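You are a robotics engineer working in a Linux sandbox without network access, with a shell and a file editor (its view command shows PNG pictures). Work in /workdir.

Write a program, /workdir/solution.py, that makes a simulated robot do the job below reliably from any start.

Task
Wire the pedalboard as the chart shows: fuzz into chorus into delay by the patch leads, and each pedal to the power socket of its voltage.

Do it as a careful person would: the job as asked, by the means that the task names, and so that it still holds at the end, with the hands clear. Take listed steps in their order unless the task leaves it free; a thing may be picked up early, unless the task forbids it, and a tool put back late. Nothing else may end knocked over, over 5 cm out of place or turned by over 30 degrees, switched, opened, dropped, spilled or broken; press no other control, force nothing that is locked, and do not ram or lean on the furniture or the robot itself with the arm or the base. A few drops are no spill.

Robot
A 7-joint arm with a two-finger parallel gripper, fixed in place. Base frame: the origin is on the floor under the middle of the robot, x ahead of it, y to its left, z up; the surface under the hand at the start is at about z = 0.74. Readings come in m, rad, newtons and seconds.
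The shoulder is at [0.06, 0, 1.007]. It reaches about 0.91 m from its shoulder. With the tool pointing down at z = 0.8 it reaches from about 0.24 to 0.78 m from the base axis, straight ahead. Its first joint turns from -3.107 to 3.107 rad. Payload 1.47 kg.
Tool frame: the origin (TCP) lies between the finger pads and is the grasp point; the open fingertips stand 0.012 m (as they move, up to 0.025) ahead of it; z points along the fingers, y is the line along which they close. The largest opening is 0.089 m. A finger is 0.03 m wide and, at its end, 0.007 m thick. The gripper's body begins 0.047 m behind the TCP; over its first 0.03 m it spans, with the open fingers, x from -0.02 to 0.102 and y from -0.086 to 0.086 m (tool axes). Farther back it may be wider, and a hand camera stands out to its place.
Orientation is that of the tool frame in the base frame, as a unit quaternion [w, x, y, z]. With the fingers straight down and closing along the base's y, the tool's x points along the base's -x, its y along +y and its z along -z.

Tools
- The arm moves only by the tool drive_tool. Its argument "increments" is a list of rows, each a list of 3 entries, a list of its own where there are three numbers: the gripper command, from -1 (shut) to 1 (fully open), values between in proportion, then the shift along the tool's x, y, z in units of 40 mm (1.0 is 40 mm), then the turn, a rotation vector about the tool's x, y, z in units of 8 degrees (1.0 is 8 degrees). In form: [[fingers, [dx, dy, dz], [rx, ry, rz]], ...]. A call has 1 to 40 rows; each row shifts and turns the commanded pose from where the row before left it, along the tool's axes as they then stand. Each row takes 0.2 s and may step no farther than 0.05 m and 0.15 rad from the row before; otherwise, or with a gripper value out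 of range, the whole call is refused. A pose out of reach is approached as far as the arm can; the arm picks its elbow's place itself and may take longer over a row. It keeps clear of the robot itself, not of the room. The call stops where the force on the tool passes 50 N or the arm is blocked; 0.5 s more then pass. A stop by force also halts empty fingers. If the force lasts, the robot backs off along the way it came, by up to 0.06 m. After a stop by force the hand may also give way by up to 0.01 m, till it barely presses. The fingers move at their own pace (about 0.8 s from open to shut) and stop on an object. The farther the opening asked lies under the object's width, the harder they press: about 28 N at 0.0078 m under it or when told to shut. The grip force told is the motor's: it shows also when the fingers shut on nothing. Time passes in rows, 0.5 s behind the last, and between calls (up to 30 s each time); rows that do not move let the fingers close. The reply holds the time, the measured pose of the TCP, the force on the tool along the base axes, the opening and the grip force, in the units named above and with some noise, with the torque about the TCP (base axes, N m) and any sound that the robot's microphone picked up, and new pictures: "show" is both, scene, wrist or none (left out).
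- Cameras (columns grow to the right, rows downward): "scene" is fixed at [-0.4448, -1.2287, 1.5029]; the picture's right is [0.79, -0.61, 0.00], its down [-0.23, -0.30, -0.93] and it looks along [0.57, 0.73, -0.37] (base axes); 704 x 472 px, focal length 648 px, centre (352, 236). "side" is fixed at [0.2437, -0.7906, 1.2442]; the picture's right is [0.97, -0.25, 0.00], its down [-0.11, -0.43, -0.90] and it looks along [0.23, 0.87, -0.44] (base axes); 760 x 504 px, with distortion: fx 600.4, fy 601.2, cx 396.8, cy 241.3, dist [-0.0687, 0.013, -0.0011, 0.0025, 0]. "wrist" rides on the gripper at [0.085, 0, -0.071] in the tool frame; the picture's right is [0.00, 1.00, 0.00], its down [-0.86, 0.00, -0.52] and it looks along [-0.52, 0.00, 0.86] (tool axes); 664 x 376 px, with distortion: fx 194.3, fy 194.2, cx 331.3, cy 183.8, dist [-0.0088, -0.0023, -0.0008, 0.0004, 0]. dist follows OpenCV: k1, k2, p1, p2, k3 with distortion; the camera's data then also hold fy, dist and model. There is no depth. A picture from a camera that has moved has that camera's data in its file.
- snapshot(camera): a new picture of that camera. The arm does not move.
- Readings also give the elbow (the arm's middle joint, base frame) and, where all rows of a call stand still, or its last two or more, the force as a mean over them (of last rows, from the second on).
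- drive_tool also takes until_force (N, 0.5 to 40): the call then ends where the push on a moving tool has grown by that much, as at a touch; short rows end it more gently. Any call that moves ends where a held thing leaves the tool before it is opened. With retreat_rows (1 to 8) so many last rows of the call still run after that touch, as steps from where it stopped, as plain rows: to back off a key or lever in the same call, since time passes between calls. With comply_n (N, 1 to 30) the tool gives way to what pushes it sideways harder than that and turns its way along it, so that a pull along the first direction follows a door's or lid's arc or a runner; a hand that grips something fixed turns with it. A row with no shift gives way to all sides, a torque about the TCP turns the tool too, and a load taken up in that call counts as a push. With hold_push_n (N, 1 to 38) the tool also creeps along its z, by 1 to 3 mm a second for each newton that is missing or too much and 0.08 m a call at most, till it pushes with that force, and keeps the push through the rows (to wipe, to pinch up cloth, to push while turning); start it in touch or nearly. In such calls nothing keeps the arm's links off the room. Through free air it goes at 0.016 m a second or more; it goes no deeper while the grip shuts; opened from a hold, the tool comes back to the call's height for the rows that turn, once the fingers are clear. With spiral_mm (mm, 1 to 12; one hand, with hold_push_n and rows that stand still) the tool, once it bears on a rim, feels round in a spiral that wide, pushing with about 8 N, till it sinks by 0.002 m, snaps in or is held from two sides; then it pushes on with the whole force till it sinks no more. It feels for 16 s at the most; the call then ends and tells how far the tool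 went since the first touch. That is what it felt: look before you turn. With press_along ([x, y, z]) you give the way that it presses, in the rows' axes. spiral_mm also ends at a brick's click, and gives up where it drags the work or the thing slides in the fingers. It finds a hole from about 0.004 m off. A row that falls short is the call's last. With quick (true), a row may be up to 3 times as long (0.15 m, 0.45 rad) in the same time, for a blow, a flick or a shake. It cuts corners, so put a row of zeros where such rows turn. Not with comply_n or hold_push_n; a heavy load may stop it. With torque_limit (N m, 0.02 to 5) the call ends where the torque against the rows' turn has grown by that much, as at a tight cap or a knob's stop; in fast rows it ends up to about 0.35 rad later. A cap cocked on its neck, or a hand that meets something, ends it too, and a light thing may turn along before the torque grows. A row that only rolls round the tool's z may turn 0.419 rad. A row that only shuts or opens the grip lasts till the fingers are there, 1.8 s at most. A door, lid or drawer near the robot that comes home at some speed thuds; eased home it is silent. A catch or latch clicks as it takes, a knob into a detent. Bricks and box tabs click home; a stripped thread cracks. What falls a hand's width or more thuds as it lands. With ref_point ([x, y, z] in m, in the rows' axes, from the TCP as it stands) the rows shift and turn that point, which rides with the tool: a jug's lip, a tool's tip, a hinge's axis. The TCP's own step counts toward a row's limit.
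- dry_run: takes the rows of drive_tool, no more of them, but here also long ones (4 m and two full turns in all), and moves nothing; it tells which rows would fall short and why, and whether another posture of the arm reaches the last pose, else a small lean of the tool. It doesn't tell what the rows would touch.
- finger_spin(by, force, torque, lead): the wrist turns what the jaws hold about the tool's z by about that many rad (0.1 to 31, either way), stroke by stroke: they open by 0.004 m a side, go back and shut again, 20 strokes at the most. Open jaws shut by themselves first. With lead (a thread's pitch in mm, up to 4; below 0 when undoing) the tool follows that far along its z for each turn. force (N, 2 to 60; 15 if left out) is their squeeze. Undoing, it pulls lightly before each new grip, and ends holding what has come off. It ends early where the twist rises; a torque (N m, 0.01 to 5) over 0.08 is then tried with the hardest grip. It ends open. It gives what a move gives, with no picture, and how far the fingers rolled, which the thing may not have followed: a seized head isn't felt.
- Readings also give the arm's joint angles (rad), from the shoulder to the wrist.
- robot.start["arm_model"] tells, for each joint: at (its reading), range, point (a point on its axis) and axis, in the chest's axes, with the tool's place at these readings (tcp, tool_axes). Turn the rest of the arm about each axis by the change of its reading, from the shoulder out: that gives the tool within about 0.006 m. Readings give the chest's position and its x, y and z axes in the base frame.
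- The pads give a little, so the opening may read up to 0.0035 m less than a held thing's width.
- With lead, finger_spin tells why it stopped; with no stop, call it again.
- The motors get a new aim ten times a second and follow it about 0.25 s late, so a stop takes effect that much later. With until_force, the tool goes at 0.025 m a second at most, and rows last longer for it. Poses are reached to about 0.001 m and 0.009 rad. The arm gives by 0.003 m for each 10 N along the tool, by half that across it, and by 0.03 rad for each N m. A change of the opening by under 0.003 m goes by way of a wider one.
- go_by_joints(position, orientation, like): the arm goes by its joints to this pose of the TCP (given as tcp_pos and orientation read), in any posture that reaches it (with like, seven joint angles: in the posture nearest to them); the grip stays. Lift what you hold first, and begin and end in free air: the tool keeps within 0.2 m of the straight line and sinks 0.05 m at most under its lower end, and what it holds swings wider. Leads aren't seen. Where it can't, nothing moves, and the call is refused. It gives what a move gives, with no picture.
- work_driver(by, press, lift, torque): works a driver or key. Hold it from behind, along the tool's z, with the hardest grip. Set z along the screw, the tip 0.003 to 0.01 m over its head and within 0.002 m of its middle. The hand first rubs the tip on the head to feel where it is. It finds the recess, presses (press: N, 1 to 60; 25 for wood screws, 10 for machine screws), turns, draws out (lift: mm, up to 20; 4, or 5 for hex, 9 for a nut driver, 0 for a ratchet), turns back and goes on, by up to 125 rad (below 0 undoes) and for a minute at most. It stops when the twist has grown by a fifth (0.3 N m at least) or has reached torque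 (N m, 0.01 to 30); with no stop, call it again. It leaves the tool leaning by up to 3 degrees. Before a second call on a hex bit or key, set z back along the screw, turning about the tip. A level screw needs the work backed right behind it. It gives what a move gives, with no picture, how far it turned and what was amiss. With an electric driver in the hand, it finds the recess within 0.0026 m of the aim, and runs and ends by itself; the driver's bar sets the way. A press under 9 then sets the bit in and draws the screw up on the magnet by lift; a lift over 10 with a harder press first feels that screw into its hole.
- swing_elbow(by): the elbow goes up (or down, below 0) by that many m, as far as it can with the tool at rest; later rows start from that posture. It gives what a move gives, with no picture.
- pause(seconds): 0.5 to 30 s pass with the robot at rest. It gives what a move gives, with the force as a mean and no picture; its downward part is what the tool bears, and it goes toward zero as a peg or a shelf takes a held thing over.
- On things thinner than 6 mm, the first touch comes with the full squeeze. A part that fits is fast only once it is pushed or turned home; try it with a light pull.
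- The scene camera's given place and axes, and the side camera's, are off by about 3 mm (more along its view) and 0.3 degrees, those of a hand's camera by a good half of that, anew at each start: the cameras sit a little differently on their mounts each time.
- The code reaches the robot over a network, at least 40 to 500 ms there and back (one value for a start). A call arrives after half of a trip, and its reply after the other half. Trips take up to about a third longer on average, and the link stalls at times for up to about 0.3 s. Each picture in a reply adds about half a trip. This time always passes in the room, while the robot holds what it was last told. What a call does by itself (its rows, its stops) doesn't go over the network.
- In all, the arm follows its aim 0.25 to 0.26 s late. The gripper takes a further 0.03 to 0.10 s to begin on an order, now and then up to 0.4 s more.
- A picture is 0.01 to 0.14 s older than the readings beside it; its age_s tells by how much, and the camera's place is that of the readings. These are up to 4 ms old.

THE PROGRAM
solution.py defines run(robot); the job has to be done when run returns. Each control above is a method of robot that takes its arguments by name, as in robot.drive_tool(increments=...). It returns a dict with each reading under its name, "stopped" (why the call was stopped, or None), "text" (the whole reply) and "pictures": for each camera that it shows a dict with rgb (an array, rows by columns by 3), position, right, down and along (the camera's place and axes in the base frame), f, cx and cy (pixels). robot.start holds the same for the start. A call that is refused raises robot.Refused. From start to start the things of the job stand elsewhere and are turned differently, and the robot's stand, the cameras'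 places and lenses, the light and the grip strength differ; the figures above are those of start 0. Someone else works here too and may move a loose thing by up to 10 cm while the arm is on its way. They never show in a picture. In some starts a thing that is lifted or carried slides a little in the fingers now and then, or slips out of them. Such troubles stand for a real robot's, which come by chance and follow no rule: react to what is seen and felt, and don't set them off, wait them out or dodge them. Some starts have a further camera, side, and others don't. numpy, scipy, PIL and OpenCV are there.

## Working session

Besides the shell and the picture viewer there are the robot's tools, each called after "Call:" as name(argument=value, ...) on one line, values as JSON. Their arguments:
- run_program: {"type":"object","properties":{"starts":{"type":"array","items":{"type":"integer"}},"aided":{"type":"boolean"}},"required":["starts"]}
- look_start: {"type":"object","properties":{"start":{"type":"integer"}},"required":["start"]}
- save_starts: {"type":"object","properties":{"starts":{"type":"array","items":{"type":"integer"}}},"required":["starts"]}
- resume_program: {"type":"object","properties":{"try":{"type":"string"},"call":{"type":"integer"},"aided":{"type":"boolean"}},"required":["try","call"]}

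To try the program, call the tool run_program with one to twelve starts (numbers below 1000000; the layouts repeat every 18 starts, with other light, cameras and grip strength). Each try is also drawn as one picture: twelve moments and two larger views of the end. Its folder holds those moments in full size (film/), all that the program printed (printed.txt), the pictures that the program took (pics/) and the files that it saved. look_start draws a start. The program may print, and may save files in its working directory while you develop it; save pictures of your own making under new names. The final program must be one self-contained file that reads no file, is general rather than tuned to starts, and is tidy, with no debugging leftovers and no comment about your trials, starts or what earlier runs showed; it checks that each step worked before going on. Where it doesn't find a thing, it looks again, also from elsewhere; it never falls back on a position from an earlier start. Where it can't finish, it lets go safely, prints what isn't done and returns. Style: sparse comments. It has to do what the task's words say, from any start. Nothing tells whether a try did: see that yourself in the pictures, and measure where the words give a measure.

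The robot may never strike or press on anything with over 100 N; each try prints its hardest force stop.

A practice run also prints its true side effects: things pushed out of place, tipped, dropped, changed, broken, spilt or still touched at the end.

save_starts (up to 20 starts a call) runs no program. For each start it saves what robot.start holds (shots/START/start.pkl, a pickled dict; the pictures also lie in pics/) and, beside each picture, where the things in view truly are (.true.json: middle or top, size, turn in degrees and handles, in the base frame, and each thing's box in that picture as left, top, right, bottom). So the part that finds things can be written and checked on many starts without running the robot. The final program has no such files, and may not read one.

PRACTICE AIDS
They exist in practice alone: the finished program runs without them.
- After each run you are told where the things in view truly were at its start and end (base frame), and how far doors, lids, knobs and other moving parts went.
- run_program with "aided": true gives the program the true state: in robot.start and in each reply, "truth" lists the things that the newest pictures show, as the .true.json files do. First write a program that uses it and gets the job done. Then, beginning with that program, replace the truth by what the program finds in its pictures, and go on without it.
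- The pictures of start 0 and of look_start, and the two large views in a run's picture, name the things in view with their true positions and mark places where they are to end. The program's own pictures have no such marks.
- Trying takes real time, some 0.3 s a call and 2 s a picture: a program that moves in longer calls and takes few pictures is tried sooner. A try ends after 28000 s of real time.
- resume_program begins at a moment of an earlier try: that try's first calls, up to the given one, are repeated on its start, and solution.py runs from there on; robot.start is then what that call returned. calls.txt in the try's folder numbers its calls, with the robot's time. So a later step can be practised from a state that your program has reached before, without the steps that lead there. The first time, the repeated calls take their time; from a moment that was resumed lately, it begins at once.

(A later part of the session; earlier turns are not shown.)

Call:
run_program(starts=[132,133,134,135,136,137,138,139,140,141,142,143])

```text
start 132: the program ran to its end; ended at 920 s after 322 calls; force stops 0; side effects: none; picture: runs/025_start132/film.png
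truly, at the start (base frame, m): yellow patch lead middle [0.129, 0.477, 0.743]; yellow patch plug middle [0.223, 0.565, 0.747], turned -59.0 degrees; yellow patch plug middle [0.25, 0.52, 0.747], turned -59.0 degrees; red patch lead middle [0.33, 0.309, 0.743]; red patch plug middle [0.399, 0.417, 0.747], turned -44.0 degrees; red patch plug middle [0.436, 0.381, 0.747], turned -44.0 degrees; black power lead middle [0.088, 0.616, 0.742]; black power plug middle [0.161, 0.705, 0.746], turned -52.0 degrees; black power plug middle [0.193, 0.664, 0.746], turned -52.0 degrees; white power lead middle [0.278, 0.399, 0.742]; white power plug middle [0.334, 0.5, 0.746], turned -42.0 degrees; white power plug middle [0.372, 0.465, 0.746], turned -42.0 degrees; blue power lead middle [0.461, 0.256, 0.742]; blue power plug middle [0.48, 0.369, 0.746], turned -23.0 degrees; blue power plug middle [0.528, 0.349, 0.746], turned -23.0 degrees
truly, at the end (base frame, m): yellow patch lead middle [0.28, 0.5, 0.76]; yellow patch plug middle [0.292, 0.652, 0.778], turned -46.0 degrees; yellow patch plug middle [0.433, 0.504, 0.778], turned -47.0 degrees; red patch lead middle [0.402, 0.387, 0.772]; red patch plug middle [0.481, 0.453, 0.778], turned -46.0 degrees; red patch plug middle [0.523, 0.41, 0.778], turned -46.0 degrees; black power lead middle [0.218, 0.56, 0.76]; black power plug middle [0.262, 0.673, 0.778], turned -46.0 degrees; black power plug middle [0.329, 0.602, 0.778], turned -47.0 degrees; white power lead middle [0.338, 0.435, 0.757]; white power plug middle [0.384, 0.544, 0.778], turned -46.0 degrees; white power plug middle [0.452, 0.473, 0.778], turned -46.0 degrees; blue power lead middle [0.383, 0.418, 0.787]; blue power plug middle [0.357, 0.573, 0.778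], turned -47.0 degrees; blue power plug middle [0.54, 0.379, 0.778], turned -49.0 degrees; tall valve middle [0.69, 0.239, 0.791], turned -20.0 degrees

start 133: the program ran to its end; ended at 780 s after 279 calls; force stops 0; side effects: none; picture: runs/025_start133/film.png
truly, at the start (base frame, m): yellow patch lead middle [0.215, 0.448, 0.743]; yellow patch plug middle [0.294, 0.55, 0.747], turned -50.0 degrees; yellow patch plug middle [0.328, 0.51, 0.747], turned -50.0 degrees; red patch lead middle [0.372, 0.317, 0.743]; red patch plug middle [0.454, 0.416, 0.747], turned -51.0 degrees; red patch plug middle [0.486, 0.375, 0.747], turned -51.0 degrees; black power lead middle [0.089, 0.464, 0.742]; black power plug middle [0.158, 0.557, 0.746], turned -49.0 degrees; black power plug middle [0.192, 0.517, 0.746], turned -49.0 degrees; white power lead middle [0.314, 0.39, 0.742]; white power plug middle [0.368, 0.492, 0.746], turned -41.0 degrees; white power plug middle [0.407, 0.458, 0.746], turned -41.0 degrees; blue power lead middle [0.484, 0.24, 0.742]; blue power plug middle [0.565, 0.322, 0.746], turned -57.0 degrees; blue power plug middle [0.593, 0.279, 0.746], turned -57.0 degrees; short valve middle [0.63, 0.108, 0.78], turned -57.0 degrees
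truly, at the end (base frame, m): yellow patch lead middle [0.307, 0.49, 0.76]; yellow patch plug middle [0.315, 0.642, 0.778], turned -45.0 degrees; yellow patch plug middle [0.459, 0.497, 0.778], turned -46.0 degrees; red patch lead middle [0.441, 0.34, 0.759]; red patch plug middle [0.509, 0.447, 0.778], turned -45.0 degrees; red patch plug middle [0.551, 0.404, 0.778], turned -45.0 degrees; black power lead middle [0.243, 0.548, 0.76]; black power plug middle [0.285, 0.662, 0.778], turned -45.0 degrees; black power plug middle [0.353, 0.593, 0.778], turned -45.0 degrees; white power lead middle [0.366, 0.424, 0.758]; white power plug middle [0.409, 0.535, 0.778], turned -45.0 degrees; white power plug middle [0.479, 0.467, 0.778], turned -45.0 degrees; blue power lead middle [0.414, 0.409, 0.768]; blue power plug middle [0.382, 0.565, 0.778], turned -45.0 degrees; blue power plug middle [0.57, 0.374, 0.778], turned -45.0 degrees; pedalboard middle [0.488, 0.574, 0.781], turned -45.0 degrees

start 134: the program ran to its end; ended at 980 s after 324 calls; force stops 0; side effects: none; picture: runs/025_start134/film.png
truly, at the start (base frame, m): yellow patch lead middle [0.147, 0.423, 0.743]; yellow patch plug middle [0.23, 0.521, 0.747], turned -52.0 degrees; yellow patch plug middle [0.262, 0.479, 0.747], turned -52.0 degrees; red patch lead middle [0.389, 0.197, 0.745]; red patch plug middle [0.393, 0.325, 0.747], turned -12.0 degrees; red patch plug middle [0.443, 0.313, 0.747], turned -14.0 degrees; black power lead middle [0.063, 0.527, 0.742]; black power plug middle [0.157, 0.595, 0.746], turned -67.0 degrees; black power plug middle [0.177, 0.547, 0.746], turned -67.0 degrees; white power lead middle [0.239, 0.356, 0.742]; white power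 plug middle [0.304, 0.452, 0.746], turned -47.0 degrees; white power plug middle [0.339, 0.414, 0.746], turned -47.0 degrees; blue power lead middle [0.422, 0.18, 0.742]; blue power plug middle [0.488, 0.271, 0.746], turned -47.0 degrees; blue power plug middle [0.522, 0.24, 0.746], turned -48.0 degrees; pedalboard middle [0.466, 0.503, 0.781], turned -46.0 degrees
truly, at the end (base frame, m): yellow patch lead middle [0.288, 0.417, 0.761]; yellow patch plug middle [0.295, 0.574, 0.778], turned -46.0 degrees; yellow patch plug middle [0.436, 0.426, 0.778], turned -46.0 degrees; red patch lead middle [0.404, 0.313, 0.771]; red patch plug middle [0.485, 0.375, 0.778], turned -46.0 degrees; red patch plug middle [0.526, 0.332, 0.778], turned -46.0 degrees; black power lead middle [0.221, 0.481, 0.76]; black power plug middle [0.265, 0.594, 0.778], turned -46.0 degrees; black power plug middle [0.332, 0.524, 0.778], turned -46.0 degrees; white power lead middle [0.331, 0.375, 0.76]; white power plug middle [0.387, 0.466, 0.778], turned -46.0 degrees; white power plug middle [0.455, 0.396, 0.778], turned -47.0 degrees; blue power lead middle [0.387, 0.343, 0.785]; blue power plug middle [0.36, 0.495, 0.778], turned -46.0 degrees; blue power plug middle [0.545, 0.302, 0.778], turned -47.0 degrees; tall valve middle [0.69, 0.168, 0.791], turned -20.0 degrees

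start 135: the program ran to its end; ended at 851 s after 286 calls; force stops 0; side effects: none; picture: runs/025_start135/film.png
truly, at the start (base frame, m): yellow patch lead middle [0.214, 0.295, 0.743]; yellow patch plug middle [0.301, 0.39, 0.747], turned -56.0 degrees; yellow patch plug middle [0.332, 0.348, 0.747], turned -51.0 degrees; red patch lead middle [0.313, 0.22, 0.743]; red patch plug middle [0.418, 0.294, 0.747], turned -66.0 degrees; red patch plug middle [0.439, 0.246, 0.747], turned -66.0 degrees; black power lead middle [0.206, 0.441, 0.742]; black power plug middle [0.223, 0.556, 0.746], turned -21.0 degrees; black power plug middle [0.271, 0.537, 0.746], turned -21.0 degrees; white power lead middle [0.294, 0.366, 0.742]; white power plug middle [0.351, 0.467, 0.746], turned -43.0 degrees; white power plug middle [0.389, 0.432, 0.746], turned -42.0 degrees; blue power lead middle [0.499, 0.124, 0.742]; blue power plug middle [0.541, 0.231, 0.746], turned -34.0 degrees; blue power plug middle [0.584, 0.202, 0.746], turned -34.0 degrees; pedalboard middle [0.487, 0.5, 0.781], turned -45.0 degrees
truly, at the end (base frame, m): yellow patch lead middle [0.31, 0.412, 0.761]; yellow patch plug middle [0.315, 0.567, 0.778], turned -45.0 degrees; yellow patch plug middle [0.459, 0.422, 0.778], turned -45.0 degrees; red patch lead middle [0.441, 0.265, 0.759]; red patch plug middle [0.509, 0.373, 0.778], turned -45.0 degrees; red patch plug middle [0.551, 0.33, 0.778], turned -45.0 degrees; black power lead middle [0.242, 0.476, 0.76]; black power plug middle [0.285, 0.587, 0.778], turned -45.0 degrees; black power plug middle [0.353, 0.518, 0.778], turned -45.0 degrees; white power lead middle [0.355, 0.371, 0.76]; white power plug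 middle [0.41, 0.462, 0.778], turned -45.0 degrees; white power plug middle [0.478, 0.392, 0.778], turned -46.0 degrees; blue power lead middle [0.414, 0.334, 0.768]; blue power plug middle [0.381, 0.489, 0.778], turned -45.0 degrees; blue power plug middle [0.571, 0.3, 0.779], turned -46.0 degrees; string nut middle [0.122, 0.836, 0.753], turned 45.0 degrees

start 136: the program ran to its end; ended at 1063 s after 372 calls; force stops 0; side effects: none; picture: runs/025_start136/film.png
truly, at the start (base frame, m): yellow patch lead middle [0.276, 0.37, 0.744]; yellow patch plug middle [0.367, 0.463, 0.747], turned -56.0 degrees; yellow patch plug middle [0.394, 0.417, 0.747], turned -54.0 degrees; red patch lead middle [0.491, 0.25, 0.743]; red patch plug middle [0.532, 0.372, 0.747], turned -31.0 degrees; red patch plug middle [0.577, 0.345, 0.747], turned -31.0 degrees; black power lead middle [0.209, 0.491, 0.742]; black power plug middle [0.29, 0.573, 0.746], turned -58.0 degrees; black power plug middle [0.318, 0.529, 0.746], turned -58.0 degrees; white power lead middle [0.385, 0.397, 0.742]; white power plug middle [0.482, 0.459, 0.746], turned -71.0 degrees; white power plug middle [0.5, 0.41, 0.746], turned -70.0 degrees; blue power lead middle [0.539, 0.147, 0.742]; blue power plug middle [0.602, 0.243, 0.746], turned -46.0 degrees; blue power plug middle [0.638, 0.206, 0.746], turned -46.0 degrees; short valve middle [0.736, 0.073, 0.78], turned -57.0 degrees
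truly, at the end (base frame, m): yellow patch lead middle [0.444, 0.402, 0.759]; yellow patch plug middle [0.454, 0.557, 0.778], turned -47.0 degrees; yellow patch plug middle [0.593, 0.407, 0.778], turned -47.0 degrees; red patch lead middle [0.566, 0.254, 0.761]; red patch plug middle [0.641, 0.356, 0.778], turned -47.0 degrees; red patch plug middle [0.682, 0.312, 0.778], turned -47.0 degrees; black power lead middle [0.379, 0.464, 0.76]; black power plug middle [0.424, 0.577, 0.778], turned -46.0 degrees; black power plug middle [0.491, 0.507, 0.778], turned -47.0 degrees; white power lead middle [0.49, 0.356, 0.759]; white power plug middle [0.545, 0.448, 0.778], turned -47.0 degrees; white power plug middle [0.612, 0.377, 0.778], turned -48.0 degrees; blue power lead middle [0.545, 0.32, 0.766]; blue power plug middle [0.518, 0.477, 0.778], turned -47.0 degrees; blue power plug middle [0.699, 0.281, 0.778], turned -47.0 degrees; rectifier valve middle [0.784, 0.121, 0.786], turned -39.0 degrees

start 137: the program ran to its end; ended at 855 s after 296 calls; force stops 0; side effects: none; picture: runs/025_start137/film.png
truly, at the start (base frame, m): yellow patch lead middle [0.18, 0.374, 0.743]; yellow patch plug middle [0.216, 0.497, 0.747], turned -28.0 degrees; yellow patch plug middle [0.262, 0.473, 0.747], turned -28.0 degrees; red patch lead middle [0.317, 0.218, 0.743]; red patch plug middle [0.382, 0.329, 0.747], turned -41.0 degrees; red patch plug middle [0.421, 0.294, 0.747], turned -44.0 degrees; black power lead middle [0.065, 0.505, 0.742]; black power plug middle [0.136, 0.597, 0.746], turned -51.0 degrees; black power plug middle [0.169, 0.556, 0.746], turned -51.0 degrees; white power lead middle [0.286, 0.367, 0.742]; white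 power plug middle [0.361, 0.455, 0.746], turned -53.0 degrees; white power plug middle [0.392, 0.414, 0.746], turned -53.0 degrees; blue power lead middle [0.387, 0.174, 0.742]; blue power plug middle [0.472, 0.253, 0.746], turned -59.0 degrees; blue power plug middle [0.496, 0.208, 0.746], turned -62.0 degrees
truly, at the end (base frame, m): yellow patch lead middle [0.285, 0.435, 0.76]; yellow patch plug middle [0.291, 0.588, 0.778], turned -44.0 degrees; yellow patch plug middle [0.437, 0.445, 0.778], turned -45.0 degrees; red patch lead middle [0.421, 0.287, 0.76]; red patch plug middle [0.487, 0.395, 0.778], turned -45.0 degrees; red patch plug middle [0.53, 0.353, 0.778], turned -45.0 degrees; black power lead middle [0.22, 0.493, 0.76]; black power plug middle [0.261, 0.608, 0.778], turned -44.0 degrees; black power plug middle [0.33, 0.539, 0.778], turned -44.0 degrees; white power lead middle [0.348, 0.37, 0.757]; white power plug middle [0.387, 0.484, 0.778], turned -45.0 degrees; white power plug middle [0.457, 0.415, 0.778], turned -45.0 degrees; blue power lead middle [0.393, 0.356, 0.765]; blue power plug middle [0.359, 0.511, 0.778], turned -44.0 degrees; blue power plug middle [0.55, 0.324, 0.778], turned -45.0 degrees; string nut middle [0.086, 0.871, 0.753], turned 45.0 degrees
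The white lead: the fingers did not shut on it alone

start 138: the program ran to its end; ended at 855 s after 289 calls; force stops 0; side effects: none; picture: runs/025_start138/film.png
truly, at the start (base frame, m): yellow patch lead middle [0.23, 0.404, 0.743]; yellow patch plug middle [0.267, 0.527, 0.747], turned -28.0 degrees; yellow patch plug middle [0.312, 0.503, 0.747], turned -28.0 degrees; red patch lead middle [0.346, 0.266, 0.744]; red patch plug middle [0.427, 0.366, 0.747], turned -51.0 degrees; red patch plug middle [0.46, 0.326, 0.747], turned -51.0 degrees; black power lead middle [0.11, 0.57, 0.742]; black power plug middle [0.177, 0.665, 0.746], turned -48.0 degrees; black power plug middle [0.211, 0.627, 0.746], turned -48.0 degrees; white power lead middle [0.307, 0.341, 0.742]; white power plug middle [0.373, 0.436, 0.746], turned -47.0 degrees; white power plug middle [0.408, 0.398, 0.746], turned -47.0 degrees; blue power lead middle [0.45, 0.269, 0.742]; blue power plug middle [0.557, 0.311, 0.746], turned -81.0 degrees; blue power plug middle [0.566, 0.26, 0.746], turned -81.0 degrees; pedalboard middle [0.483, 0.562, 0.781], turned -46.0 degrees
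truly, at the end (base frame, m): yellow patch lead middle [0.301, 0.479, 0.759]; yellow patch plug middle [0.311, 0.631, 0.778], turned -45.0 degrees; yellow patch plug middle [0.454, 0.485, 0.778], turned -46.0 degrees; red patch lead middle [0.446, 0.318, 0.761]; red patch plug middle [0.503, 0.435, 0.778], turned -45.0 degrees; red patch plug middle [0.545, 0.392, 0.778], turned -45.0 degrees; black power lead middle [0.238, 0.537, 0.76]; black power plug middle [0.281, 0.651, 0.778], turned -45.0 degrees; black power plug middle [0.349, 0.582, 0.778], turned -46.0 degrees; white power lead middle [0.361, 0.412, 0.76]; white power plug middle [0.405, 0.524, 0.778], turned -46.0 degrees; white power plug middle [0.474, 0.455, 0.778], turned -46.0 degrees; blue power lead middle [0.43, 0.418, 0.778]; blue power plug middle [0.376, 0.552, 0.778], turned -46.0 degrees; blue power plug middle [0.565, 0.362, 0.778], turned -46.0 degrees; tall valve middle [0.725, 0.204, 0.791], turned -20.0 degrees

start 139: the program ran to its end; ended at 1025 s after 364 calls; force stops 0; side effects: none; picture: runs/025_start139/film.png
truly, at the start (base frame, m): yellow patch lead middle [0.358, 0.042, 0.743]; yellow patch plug middle [0.484, 0.067, 0.747], turned -91.0 degrees; yellow patch plug middle [0.483, 0.015, 0.747], turned -91.0 degrees; red patch lead middle [0.372, -0.154, 0.745]; red patch plug middle [0.496, -0.131, 0.747], turned -90.0 degrees; red patch plug middle [0.498, -0.175, 0.747], turned -93.0 degrees; black power lead middle [0.382, 0.151, 0.742]; black power plug middle [0.497, 0.164, 0.746], turned -97.0 degrees; black power plug middle [0.49, 0.112, 0.746], turned -97.0 degrees; white power lead middle [0.405, -0.046, 0.742]; white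 power plug middle [0.518, -0.022, 0.746], turned -91.0 degrees; white power plug middle [0.517, -0.074, 0.746], turned -91.0 degrees; blue power lead middle [0.365, -0.195, 0.742]; blue power plug middle [0.48, -0.237, 0.746], turned -119.0 degrees; blue power plug middle [0.437, -0.271, 0.746], turned -113.0 degrees; pedalboard middle [0.642, -0.063, 0.781], turned -87.0 degrees
truly, at the end (base frame, m): yellow patch lead middle [0.451, -0.001, 0.759]; yellow patch plug middle [0.56, 0.103, 0.778], turned -87.0 degrees; yellow patch plug middle [0.569, -0.101, 0.778], turned -88.0 degrees; red patch lead middle [0.45, -0.208, 0.76]; red patch plug middle [0.572, -0.171, 0.778], turned -87.0 degrees; red patch plug middle [0.575, -0.231, 0.778], turned -87.0 degrees; black power lead middle [0.443, 0.086, 0.76]; black power plug middle [0.55, 0.138, 0.778], turned -87.0 degrees; black power plug middle [0.555, 0.041, 0.778], turned -87.0 degrees; white power lead middle [0.451, -0.09, 0.757]; white power plug middle [0.559, -0.039, 0.778], turned -87.0 degrees; white power plug middle [0.562, -0.136, 0.778], turned -88.0 degrees; blue power lead middle [0.476, -0.135, 0.767]; blue power plug middle [0.556, 0.001, 0.777], turned -88.0 degrees; blue power plug middle [0.569, -0.266, 0.778], turned -88.0 degrees; tall valve middle [0.557, -0.469, 0.791], turned -65.0 degrees

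start 140: the program ran to its end; ended at 765 s after 260 calls; force stops 0; side effects: none; picture: runs/025_start140/film.png
truly, at the start (base frame, m): yellow patch lead middle [0.168, 0.422, 0.743]; yellow patch plug middle [0.258, 0.513, 0.747], turned -57.0 degrees; yellow patch plug middle [0.287, 0.47, 0.747], turned -57.0 degrees; red patch lead middle [0.402, 0.293, 0.743]; red patch plug middle [0.454, 0.41, 0.747], turned -36.0 degrees; red patch plug middle [0.496, 0.38, 0.747], turned -36.0 degrees; black power lead middle [0.154, 0.548, 0.742]; black power plug middle [0.238, 0.628, 0.746], turned -59.0 degrees; black power plug middle [0.264, 0.584, 0.746], turned -59.0 degrees; white power lead middle [0.333, 0.366, 0.742]; white power plug middle [0.371, 0.476, 0.746], turned -32.0 degrees; white power plug middle [0.415, 0.448, 0.746], turned -32.0 degrees; blue power lead middle [0.508, 0.218, 0.742]; blue power plug middle [0.575, 0.312, 0.746], turned -48.0 degrees; blue power plug middle [0.609, 0.274, 0.746], turned -48.0 degrees
truly, at the end (base frame, m): yellow patch lead middle [0.325, 0.461, 0.76]; yellow patch plug middle [0.33, 0.614, 0.778], turned -44.0 degrees; yellow patch plug middle [0.477, 0.471, 0.778], turned -44.0 degrees; red patch lead middle [0.462, 0.314, 0.759]; red patch plug middle [0.528, 0.422, 0.778], turned -44.0 degrees; red patch plug middle [0.571, 0.381, 0.778], turned -44.0 degrees; black power lead middle [0.26, 0.518, 0.76]; black power plug middle [0.3, 0.633, 0.778], turned -44.0 degrees; black power plug middle [0.369, 0.565, 0.778], turned -44.0 degrees; white power lead middle [0.385, 0.397, 0.758]; white power plug middle [0.427, 0.51, 0.778], turned -44.0 degrees; white power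 plug middle [0.497, 0.441, 0.778], turned -44.0 degrees; blue power lead middle [0.433, 0.382, 0.768]; blue power plug middle [0.398, 0.537, 0.778], turned -44.0 degrees; blue power plug middle [0.591, 0.351, 0.778], turned -45.0 degrees; pedalboard middle [0.504, 0.549, 0.781], turned -44.0 degrees

start 141: the program ran to its end; ended at 933 s after 305 calls; force stops 0; side effects: none; picture: runs/025_start141/film.png
truly, at the start (base frame, m): yellow patch lead middle [0.245, 0.333, 0.743]; yellow patch plug middle [0.255, 0.461, 0.747], turned -16.0 degrees; yellow patch plug middle [0.305, 0.446, 0.747], turned -16.0 degrees; red patch lead middle [0.354, 0.191, 0.743]; red patch plug middle [0.399, 0.312, 0.747], turned -32.0 degrees; red patch plug middle [0.443, 0.284, 0.747], turned -32.0 degrees; black power lead middle [0.15, 0.484, 0.742]; black power plug middle [0.21, 0.583, 0.746], turned -44.0 degrees; black power plug middle [0.247, 0.547, 0.746], turned -44.0 degrees; white power lead middle [0.33, 0.307, 0.742]; white power plug middle [0.36, 0.419, 0.746], turned -28.0 degrees; white power plug middle [0.406, 0.395, 0.746], turned -28.0 degrees; blue power lead middle [0.511, 0.092, 0.742]; blue power plug middle [0.497, 0.206, 0.746], turned -6.0 degrees; blue power plug middle [0.549, 0.2, 0.746], turned -6.0 degrees; short valve middle [0.63, 0.037, 0.78], turned -57.0 degrees
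truly, at the end (base frame, m): yellow patch lead middle [0.29, 0.428, 0.76]; yellow patch plug middle [0.303, 0.58, 0.778], turned -47.0 degrees; yellow patch plug middle [0.443, 0.431, 0.778], turned -47.0 degrees; red patch lead middle [0.421, 0.275, 0.756]; red patch plug middle [0.491, 0.38, 0.778], turned -47.0 degrees; red patch plug middle [0.532, 0.336, 0.778], turned -47.0 degrees; black power lead middle [0.23, 0.487, 0.76]; black power plug middle [0.273, 0.601, 0.778], turned -47.0 degrees; black power plug middle [0.339, 0.529, 0.778], turned -47.0 degrees; white power lead middle [0.346, 0.362, 0.758]; white power plug middle [0.394, 0.472, 0.778], turned -47.0 degrees; white power plug middle [0.461, 0.399, 0.778], turned -47.0 degrees; blue power lead middle [0.395, 0.344, 0.767]; blue power plug middle [0.367, 0.501, 0.778], turned -46.0 degrees; blue power plug middle [0.55, 0.305, 0.779], turned -48.0 degrees; string nut middle [0.122, 0.836, 0.753], turned 45.0 degrees

start 142: the program ran to its end; ended at 776 s after 272 calls; force stops 0; side effects: none; picture: runs/025_start142/film.png
truly, at the start (base frame, m): yellow patch lead middle [0.3, 0.46, 0.743]; yellow patch plug middle [0.309, 0.588, 0.747], turned -16.0 degrees; yellow patch plug middle [0.359, 0.574, 0.747], turned -16.0 degrees; red patch lead middle [0.438, 0.297, 0.744]; red patch plug middle [0.476, 0.417, 0.747], turned -29.0 degrees; red patch plug middle [0.523, 0.397, 0.747], turned -31.0 degrees; black power lead middle [0.139, 0.476, 0.742]; black power plug middle [0.196, 0.576, 0.746], turned -42.0 degrees; black power plug middle [0.234, 0.542, 0.746], turned -42.0 degrees; white power lead middle [0.351, 0.382, 0.742]; white power plug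 middle [0.364, 0.497, 0.746], turned -19.0 degrees; white power plug middle [0.413, 0.479, 0.746], turned -19.0 degrees; blue power lead middle [0.489, 0.282, 0.742]; blue power plug middle [0.595, 0.329, 0.746], turned -79.0 degrees; blue power plug middle [0.604, 0.278, 0.746], turned -78.0 degrees
truly, at the end (base frame, m): yellow patch lead middle [0.378, 0.47, 0.76]; yellow patch plug middle [0.382, 0.626, 0.778], turned -45.0 degrees; yellow patch plug middle [0.526, 0.48, 0.778], turned -45.0 degrees; red patch lead middle [0.507, 0.323, 0.76]; red patch plug middle [0.575, 0.43, 0.778], turned -45.0 degrees; red patch plug middle [0.617, 0.388, 0.778], turned -45.0 degrees; black power lead middle [0.31, 0.532, 0.76]; black power plug middle [0.352, 0.646, 0.778], turned -45.0 degrees; black power plug middle [0.42, 0.577, 0.778], turned -45.0 degrees; white power lead middle [0.423, 0.427, 0.759]; white power plug middle [0.477, 0.52, 0.778], turned -45.0 degrees; white power plug middle [0.545, 0.45, 0.778], turned -46.0 degrees; blue power lead middle [0.481, 0.393, 0.763]; blue power plug middle [0.449, 0.548, 0.778], turned -45.0 degrees; blue power plug middle [0.636, 0.357, 0.778], turned -46.0 degrees; pedalboard middle [0.555, 0.557, 0.781], turned -45.0 degrees

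start 143: the program ran to its end; ended at 801 s after 262 calls; force stops 0; side effects: none; picture: runs/025_start143/film.png
truly, at the start (base frame, m): yellow patch lead middle [0.293, 0.367, 0.743]; yellow patch plug middle [0.363, 0.475, 0.747], turned -45.0 degrees; yellow patch plug middle [0.4, 0.439, 0.747], turned -45.0 degrees; red patch lead middle [0.49, 0.221, 0.743]; red patch plug middle [0.531, 0.343, 0.747], turned -30.0 degrees; red patch plug middle [0.576, 0.317, 0.747], turned -30.0 degrees; black power lead middle [0.208, 0.519, 0.742]; black power plug middle [0.283, 0.607, 0.746], turned -53.0 degrees; black power plug middle [0.314, 0.565, 0.746], turned -53.0 degrees; white power lead middle [0.419, 0.321, 0.742]; white power plug middle [0.47, 0.425, 0.746], turned -39.0 degrees; white power plug middle [0.511, 0.392, 0.746], turned -39.0 degrees; blue power lead middle [0.615, 0.142, 0.742]; blue power plug middle [0.612, 0.257, 0.746], turned -12.0 degrees; blue power plug middle [0.663, 0.247, 0.746], turned -12.0 degrees; fuse middle [0.69, 0.027, 0.759], turned 135.0 degrees
truly, at the end (base frame, m): yellow patch lead middle [0.393, 0.465, 0.759]; yellow patch plug middle [0.405, 0.617, 0.778], turned -47.0 degrees; yellow patch plug middle [0.545, 0.468, 0.778], turned -47.0 degrees; red patch lead middle [0.528, 0.335, 0.78]; red patch plug middle [0.593, 0.417, 0.778], turned -47.0 degrees; red patch plug middle [0.634, 0.373, 0.778], turned -47.0 degrees; black power lead middle [0.331, 0.525, 0.761]; black power plug middle [0.376, 0.637, 0.778], turned -46.0 degrees; black power plug middle [0.442, 0.567, 0.778], turned -47.0 degrees; white power lead middle [0.45, 0.399, 0.76]; white power plug middle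 [0.497, 0.509, 0.778], turned -47.0 degrees; white power plug middle [0.564, 0.437, 0.778], turned -47.0 degrees; blue power lead middle [0.504, 0.378, 0.798]; blue power plug middle [0.469, 0.536, 0.778], turned -45.0 degrees; blue power plug middle [0.653, 0.342, 0.778], turned -47.0 degrees; pedalboard middle [0.576, 0.544, 0.781], turned -47.0 degrees
```

```bash
cd /workdir && ls runs/025_start132 runs/025_start132/film | head -30; tail -3 runs/025_start132/calls.txt | cut -c1-200; cat runs/025_*/printed.txt
```

```text
runs/025_start132:
calls.txt
film
film.png
pics
printed.txt
solution.py

runs/025_start132/film:
00_0s.png
01_38s.png
02_65s.png
03_108s.png
04_168s.png
05_214s.png
06_299s.png
07_370s.png
08_520s.png
09_729s.png
10_816s.png
11_920s.png
320 912.2 s drive_tool
321 914.3 s drive_tool
322 920.1 s drive_tool
The white lead: the fingers did not shut on it alone
```

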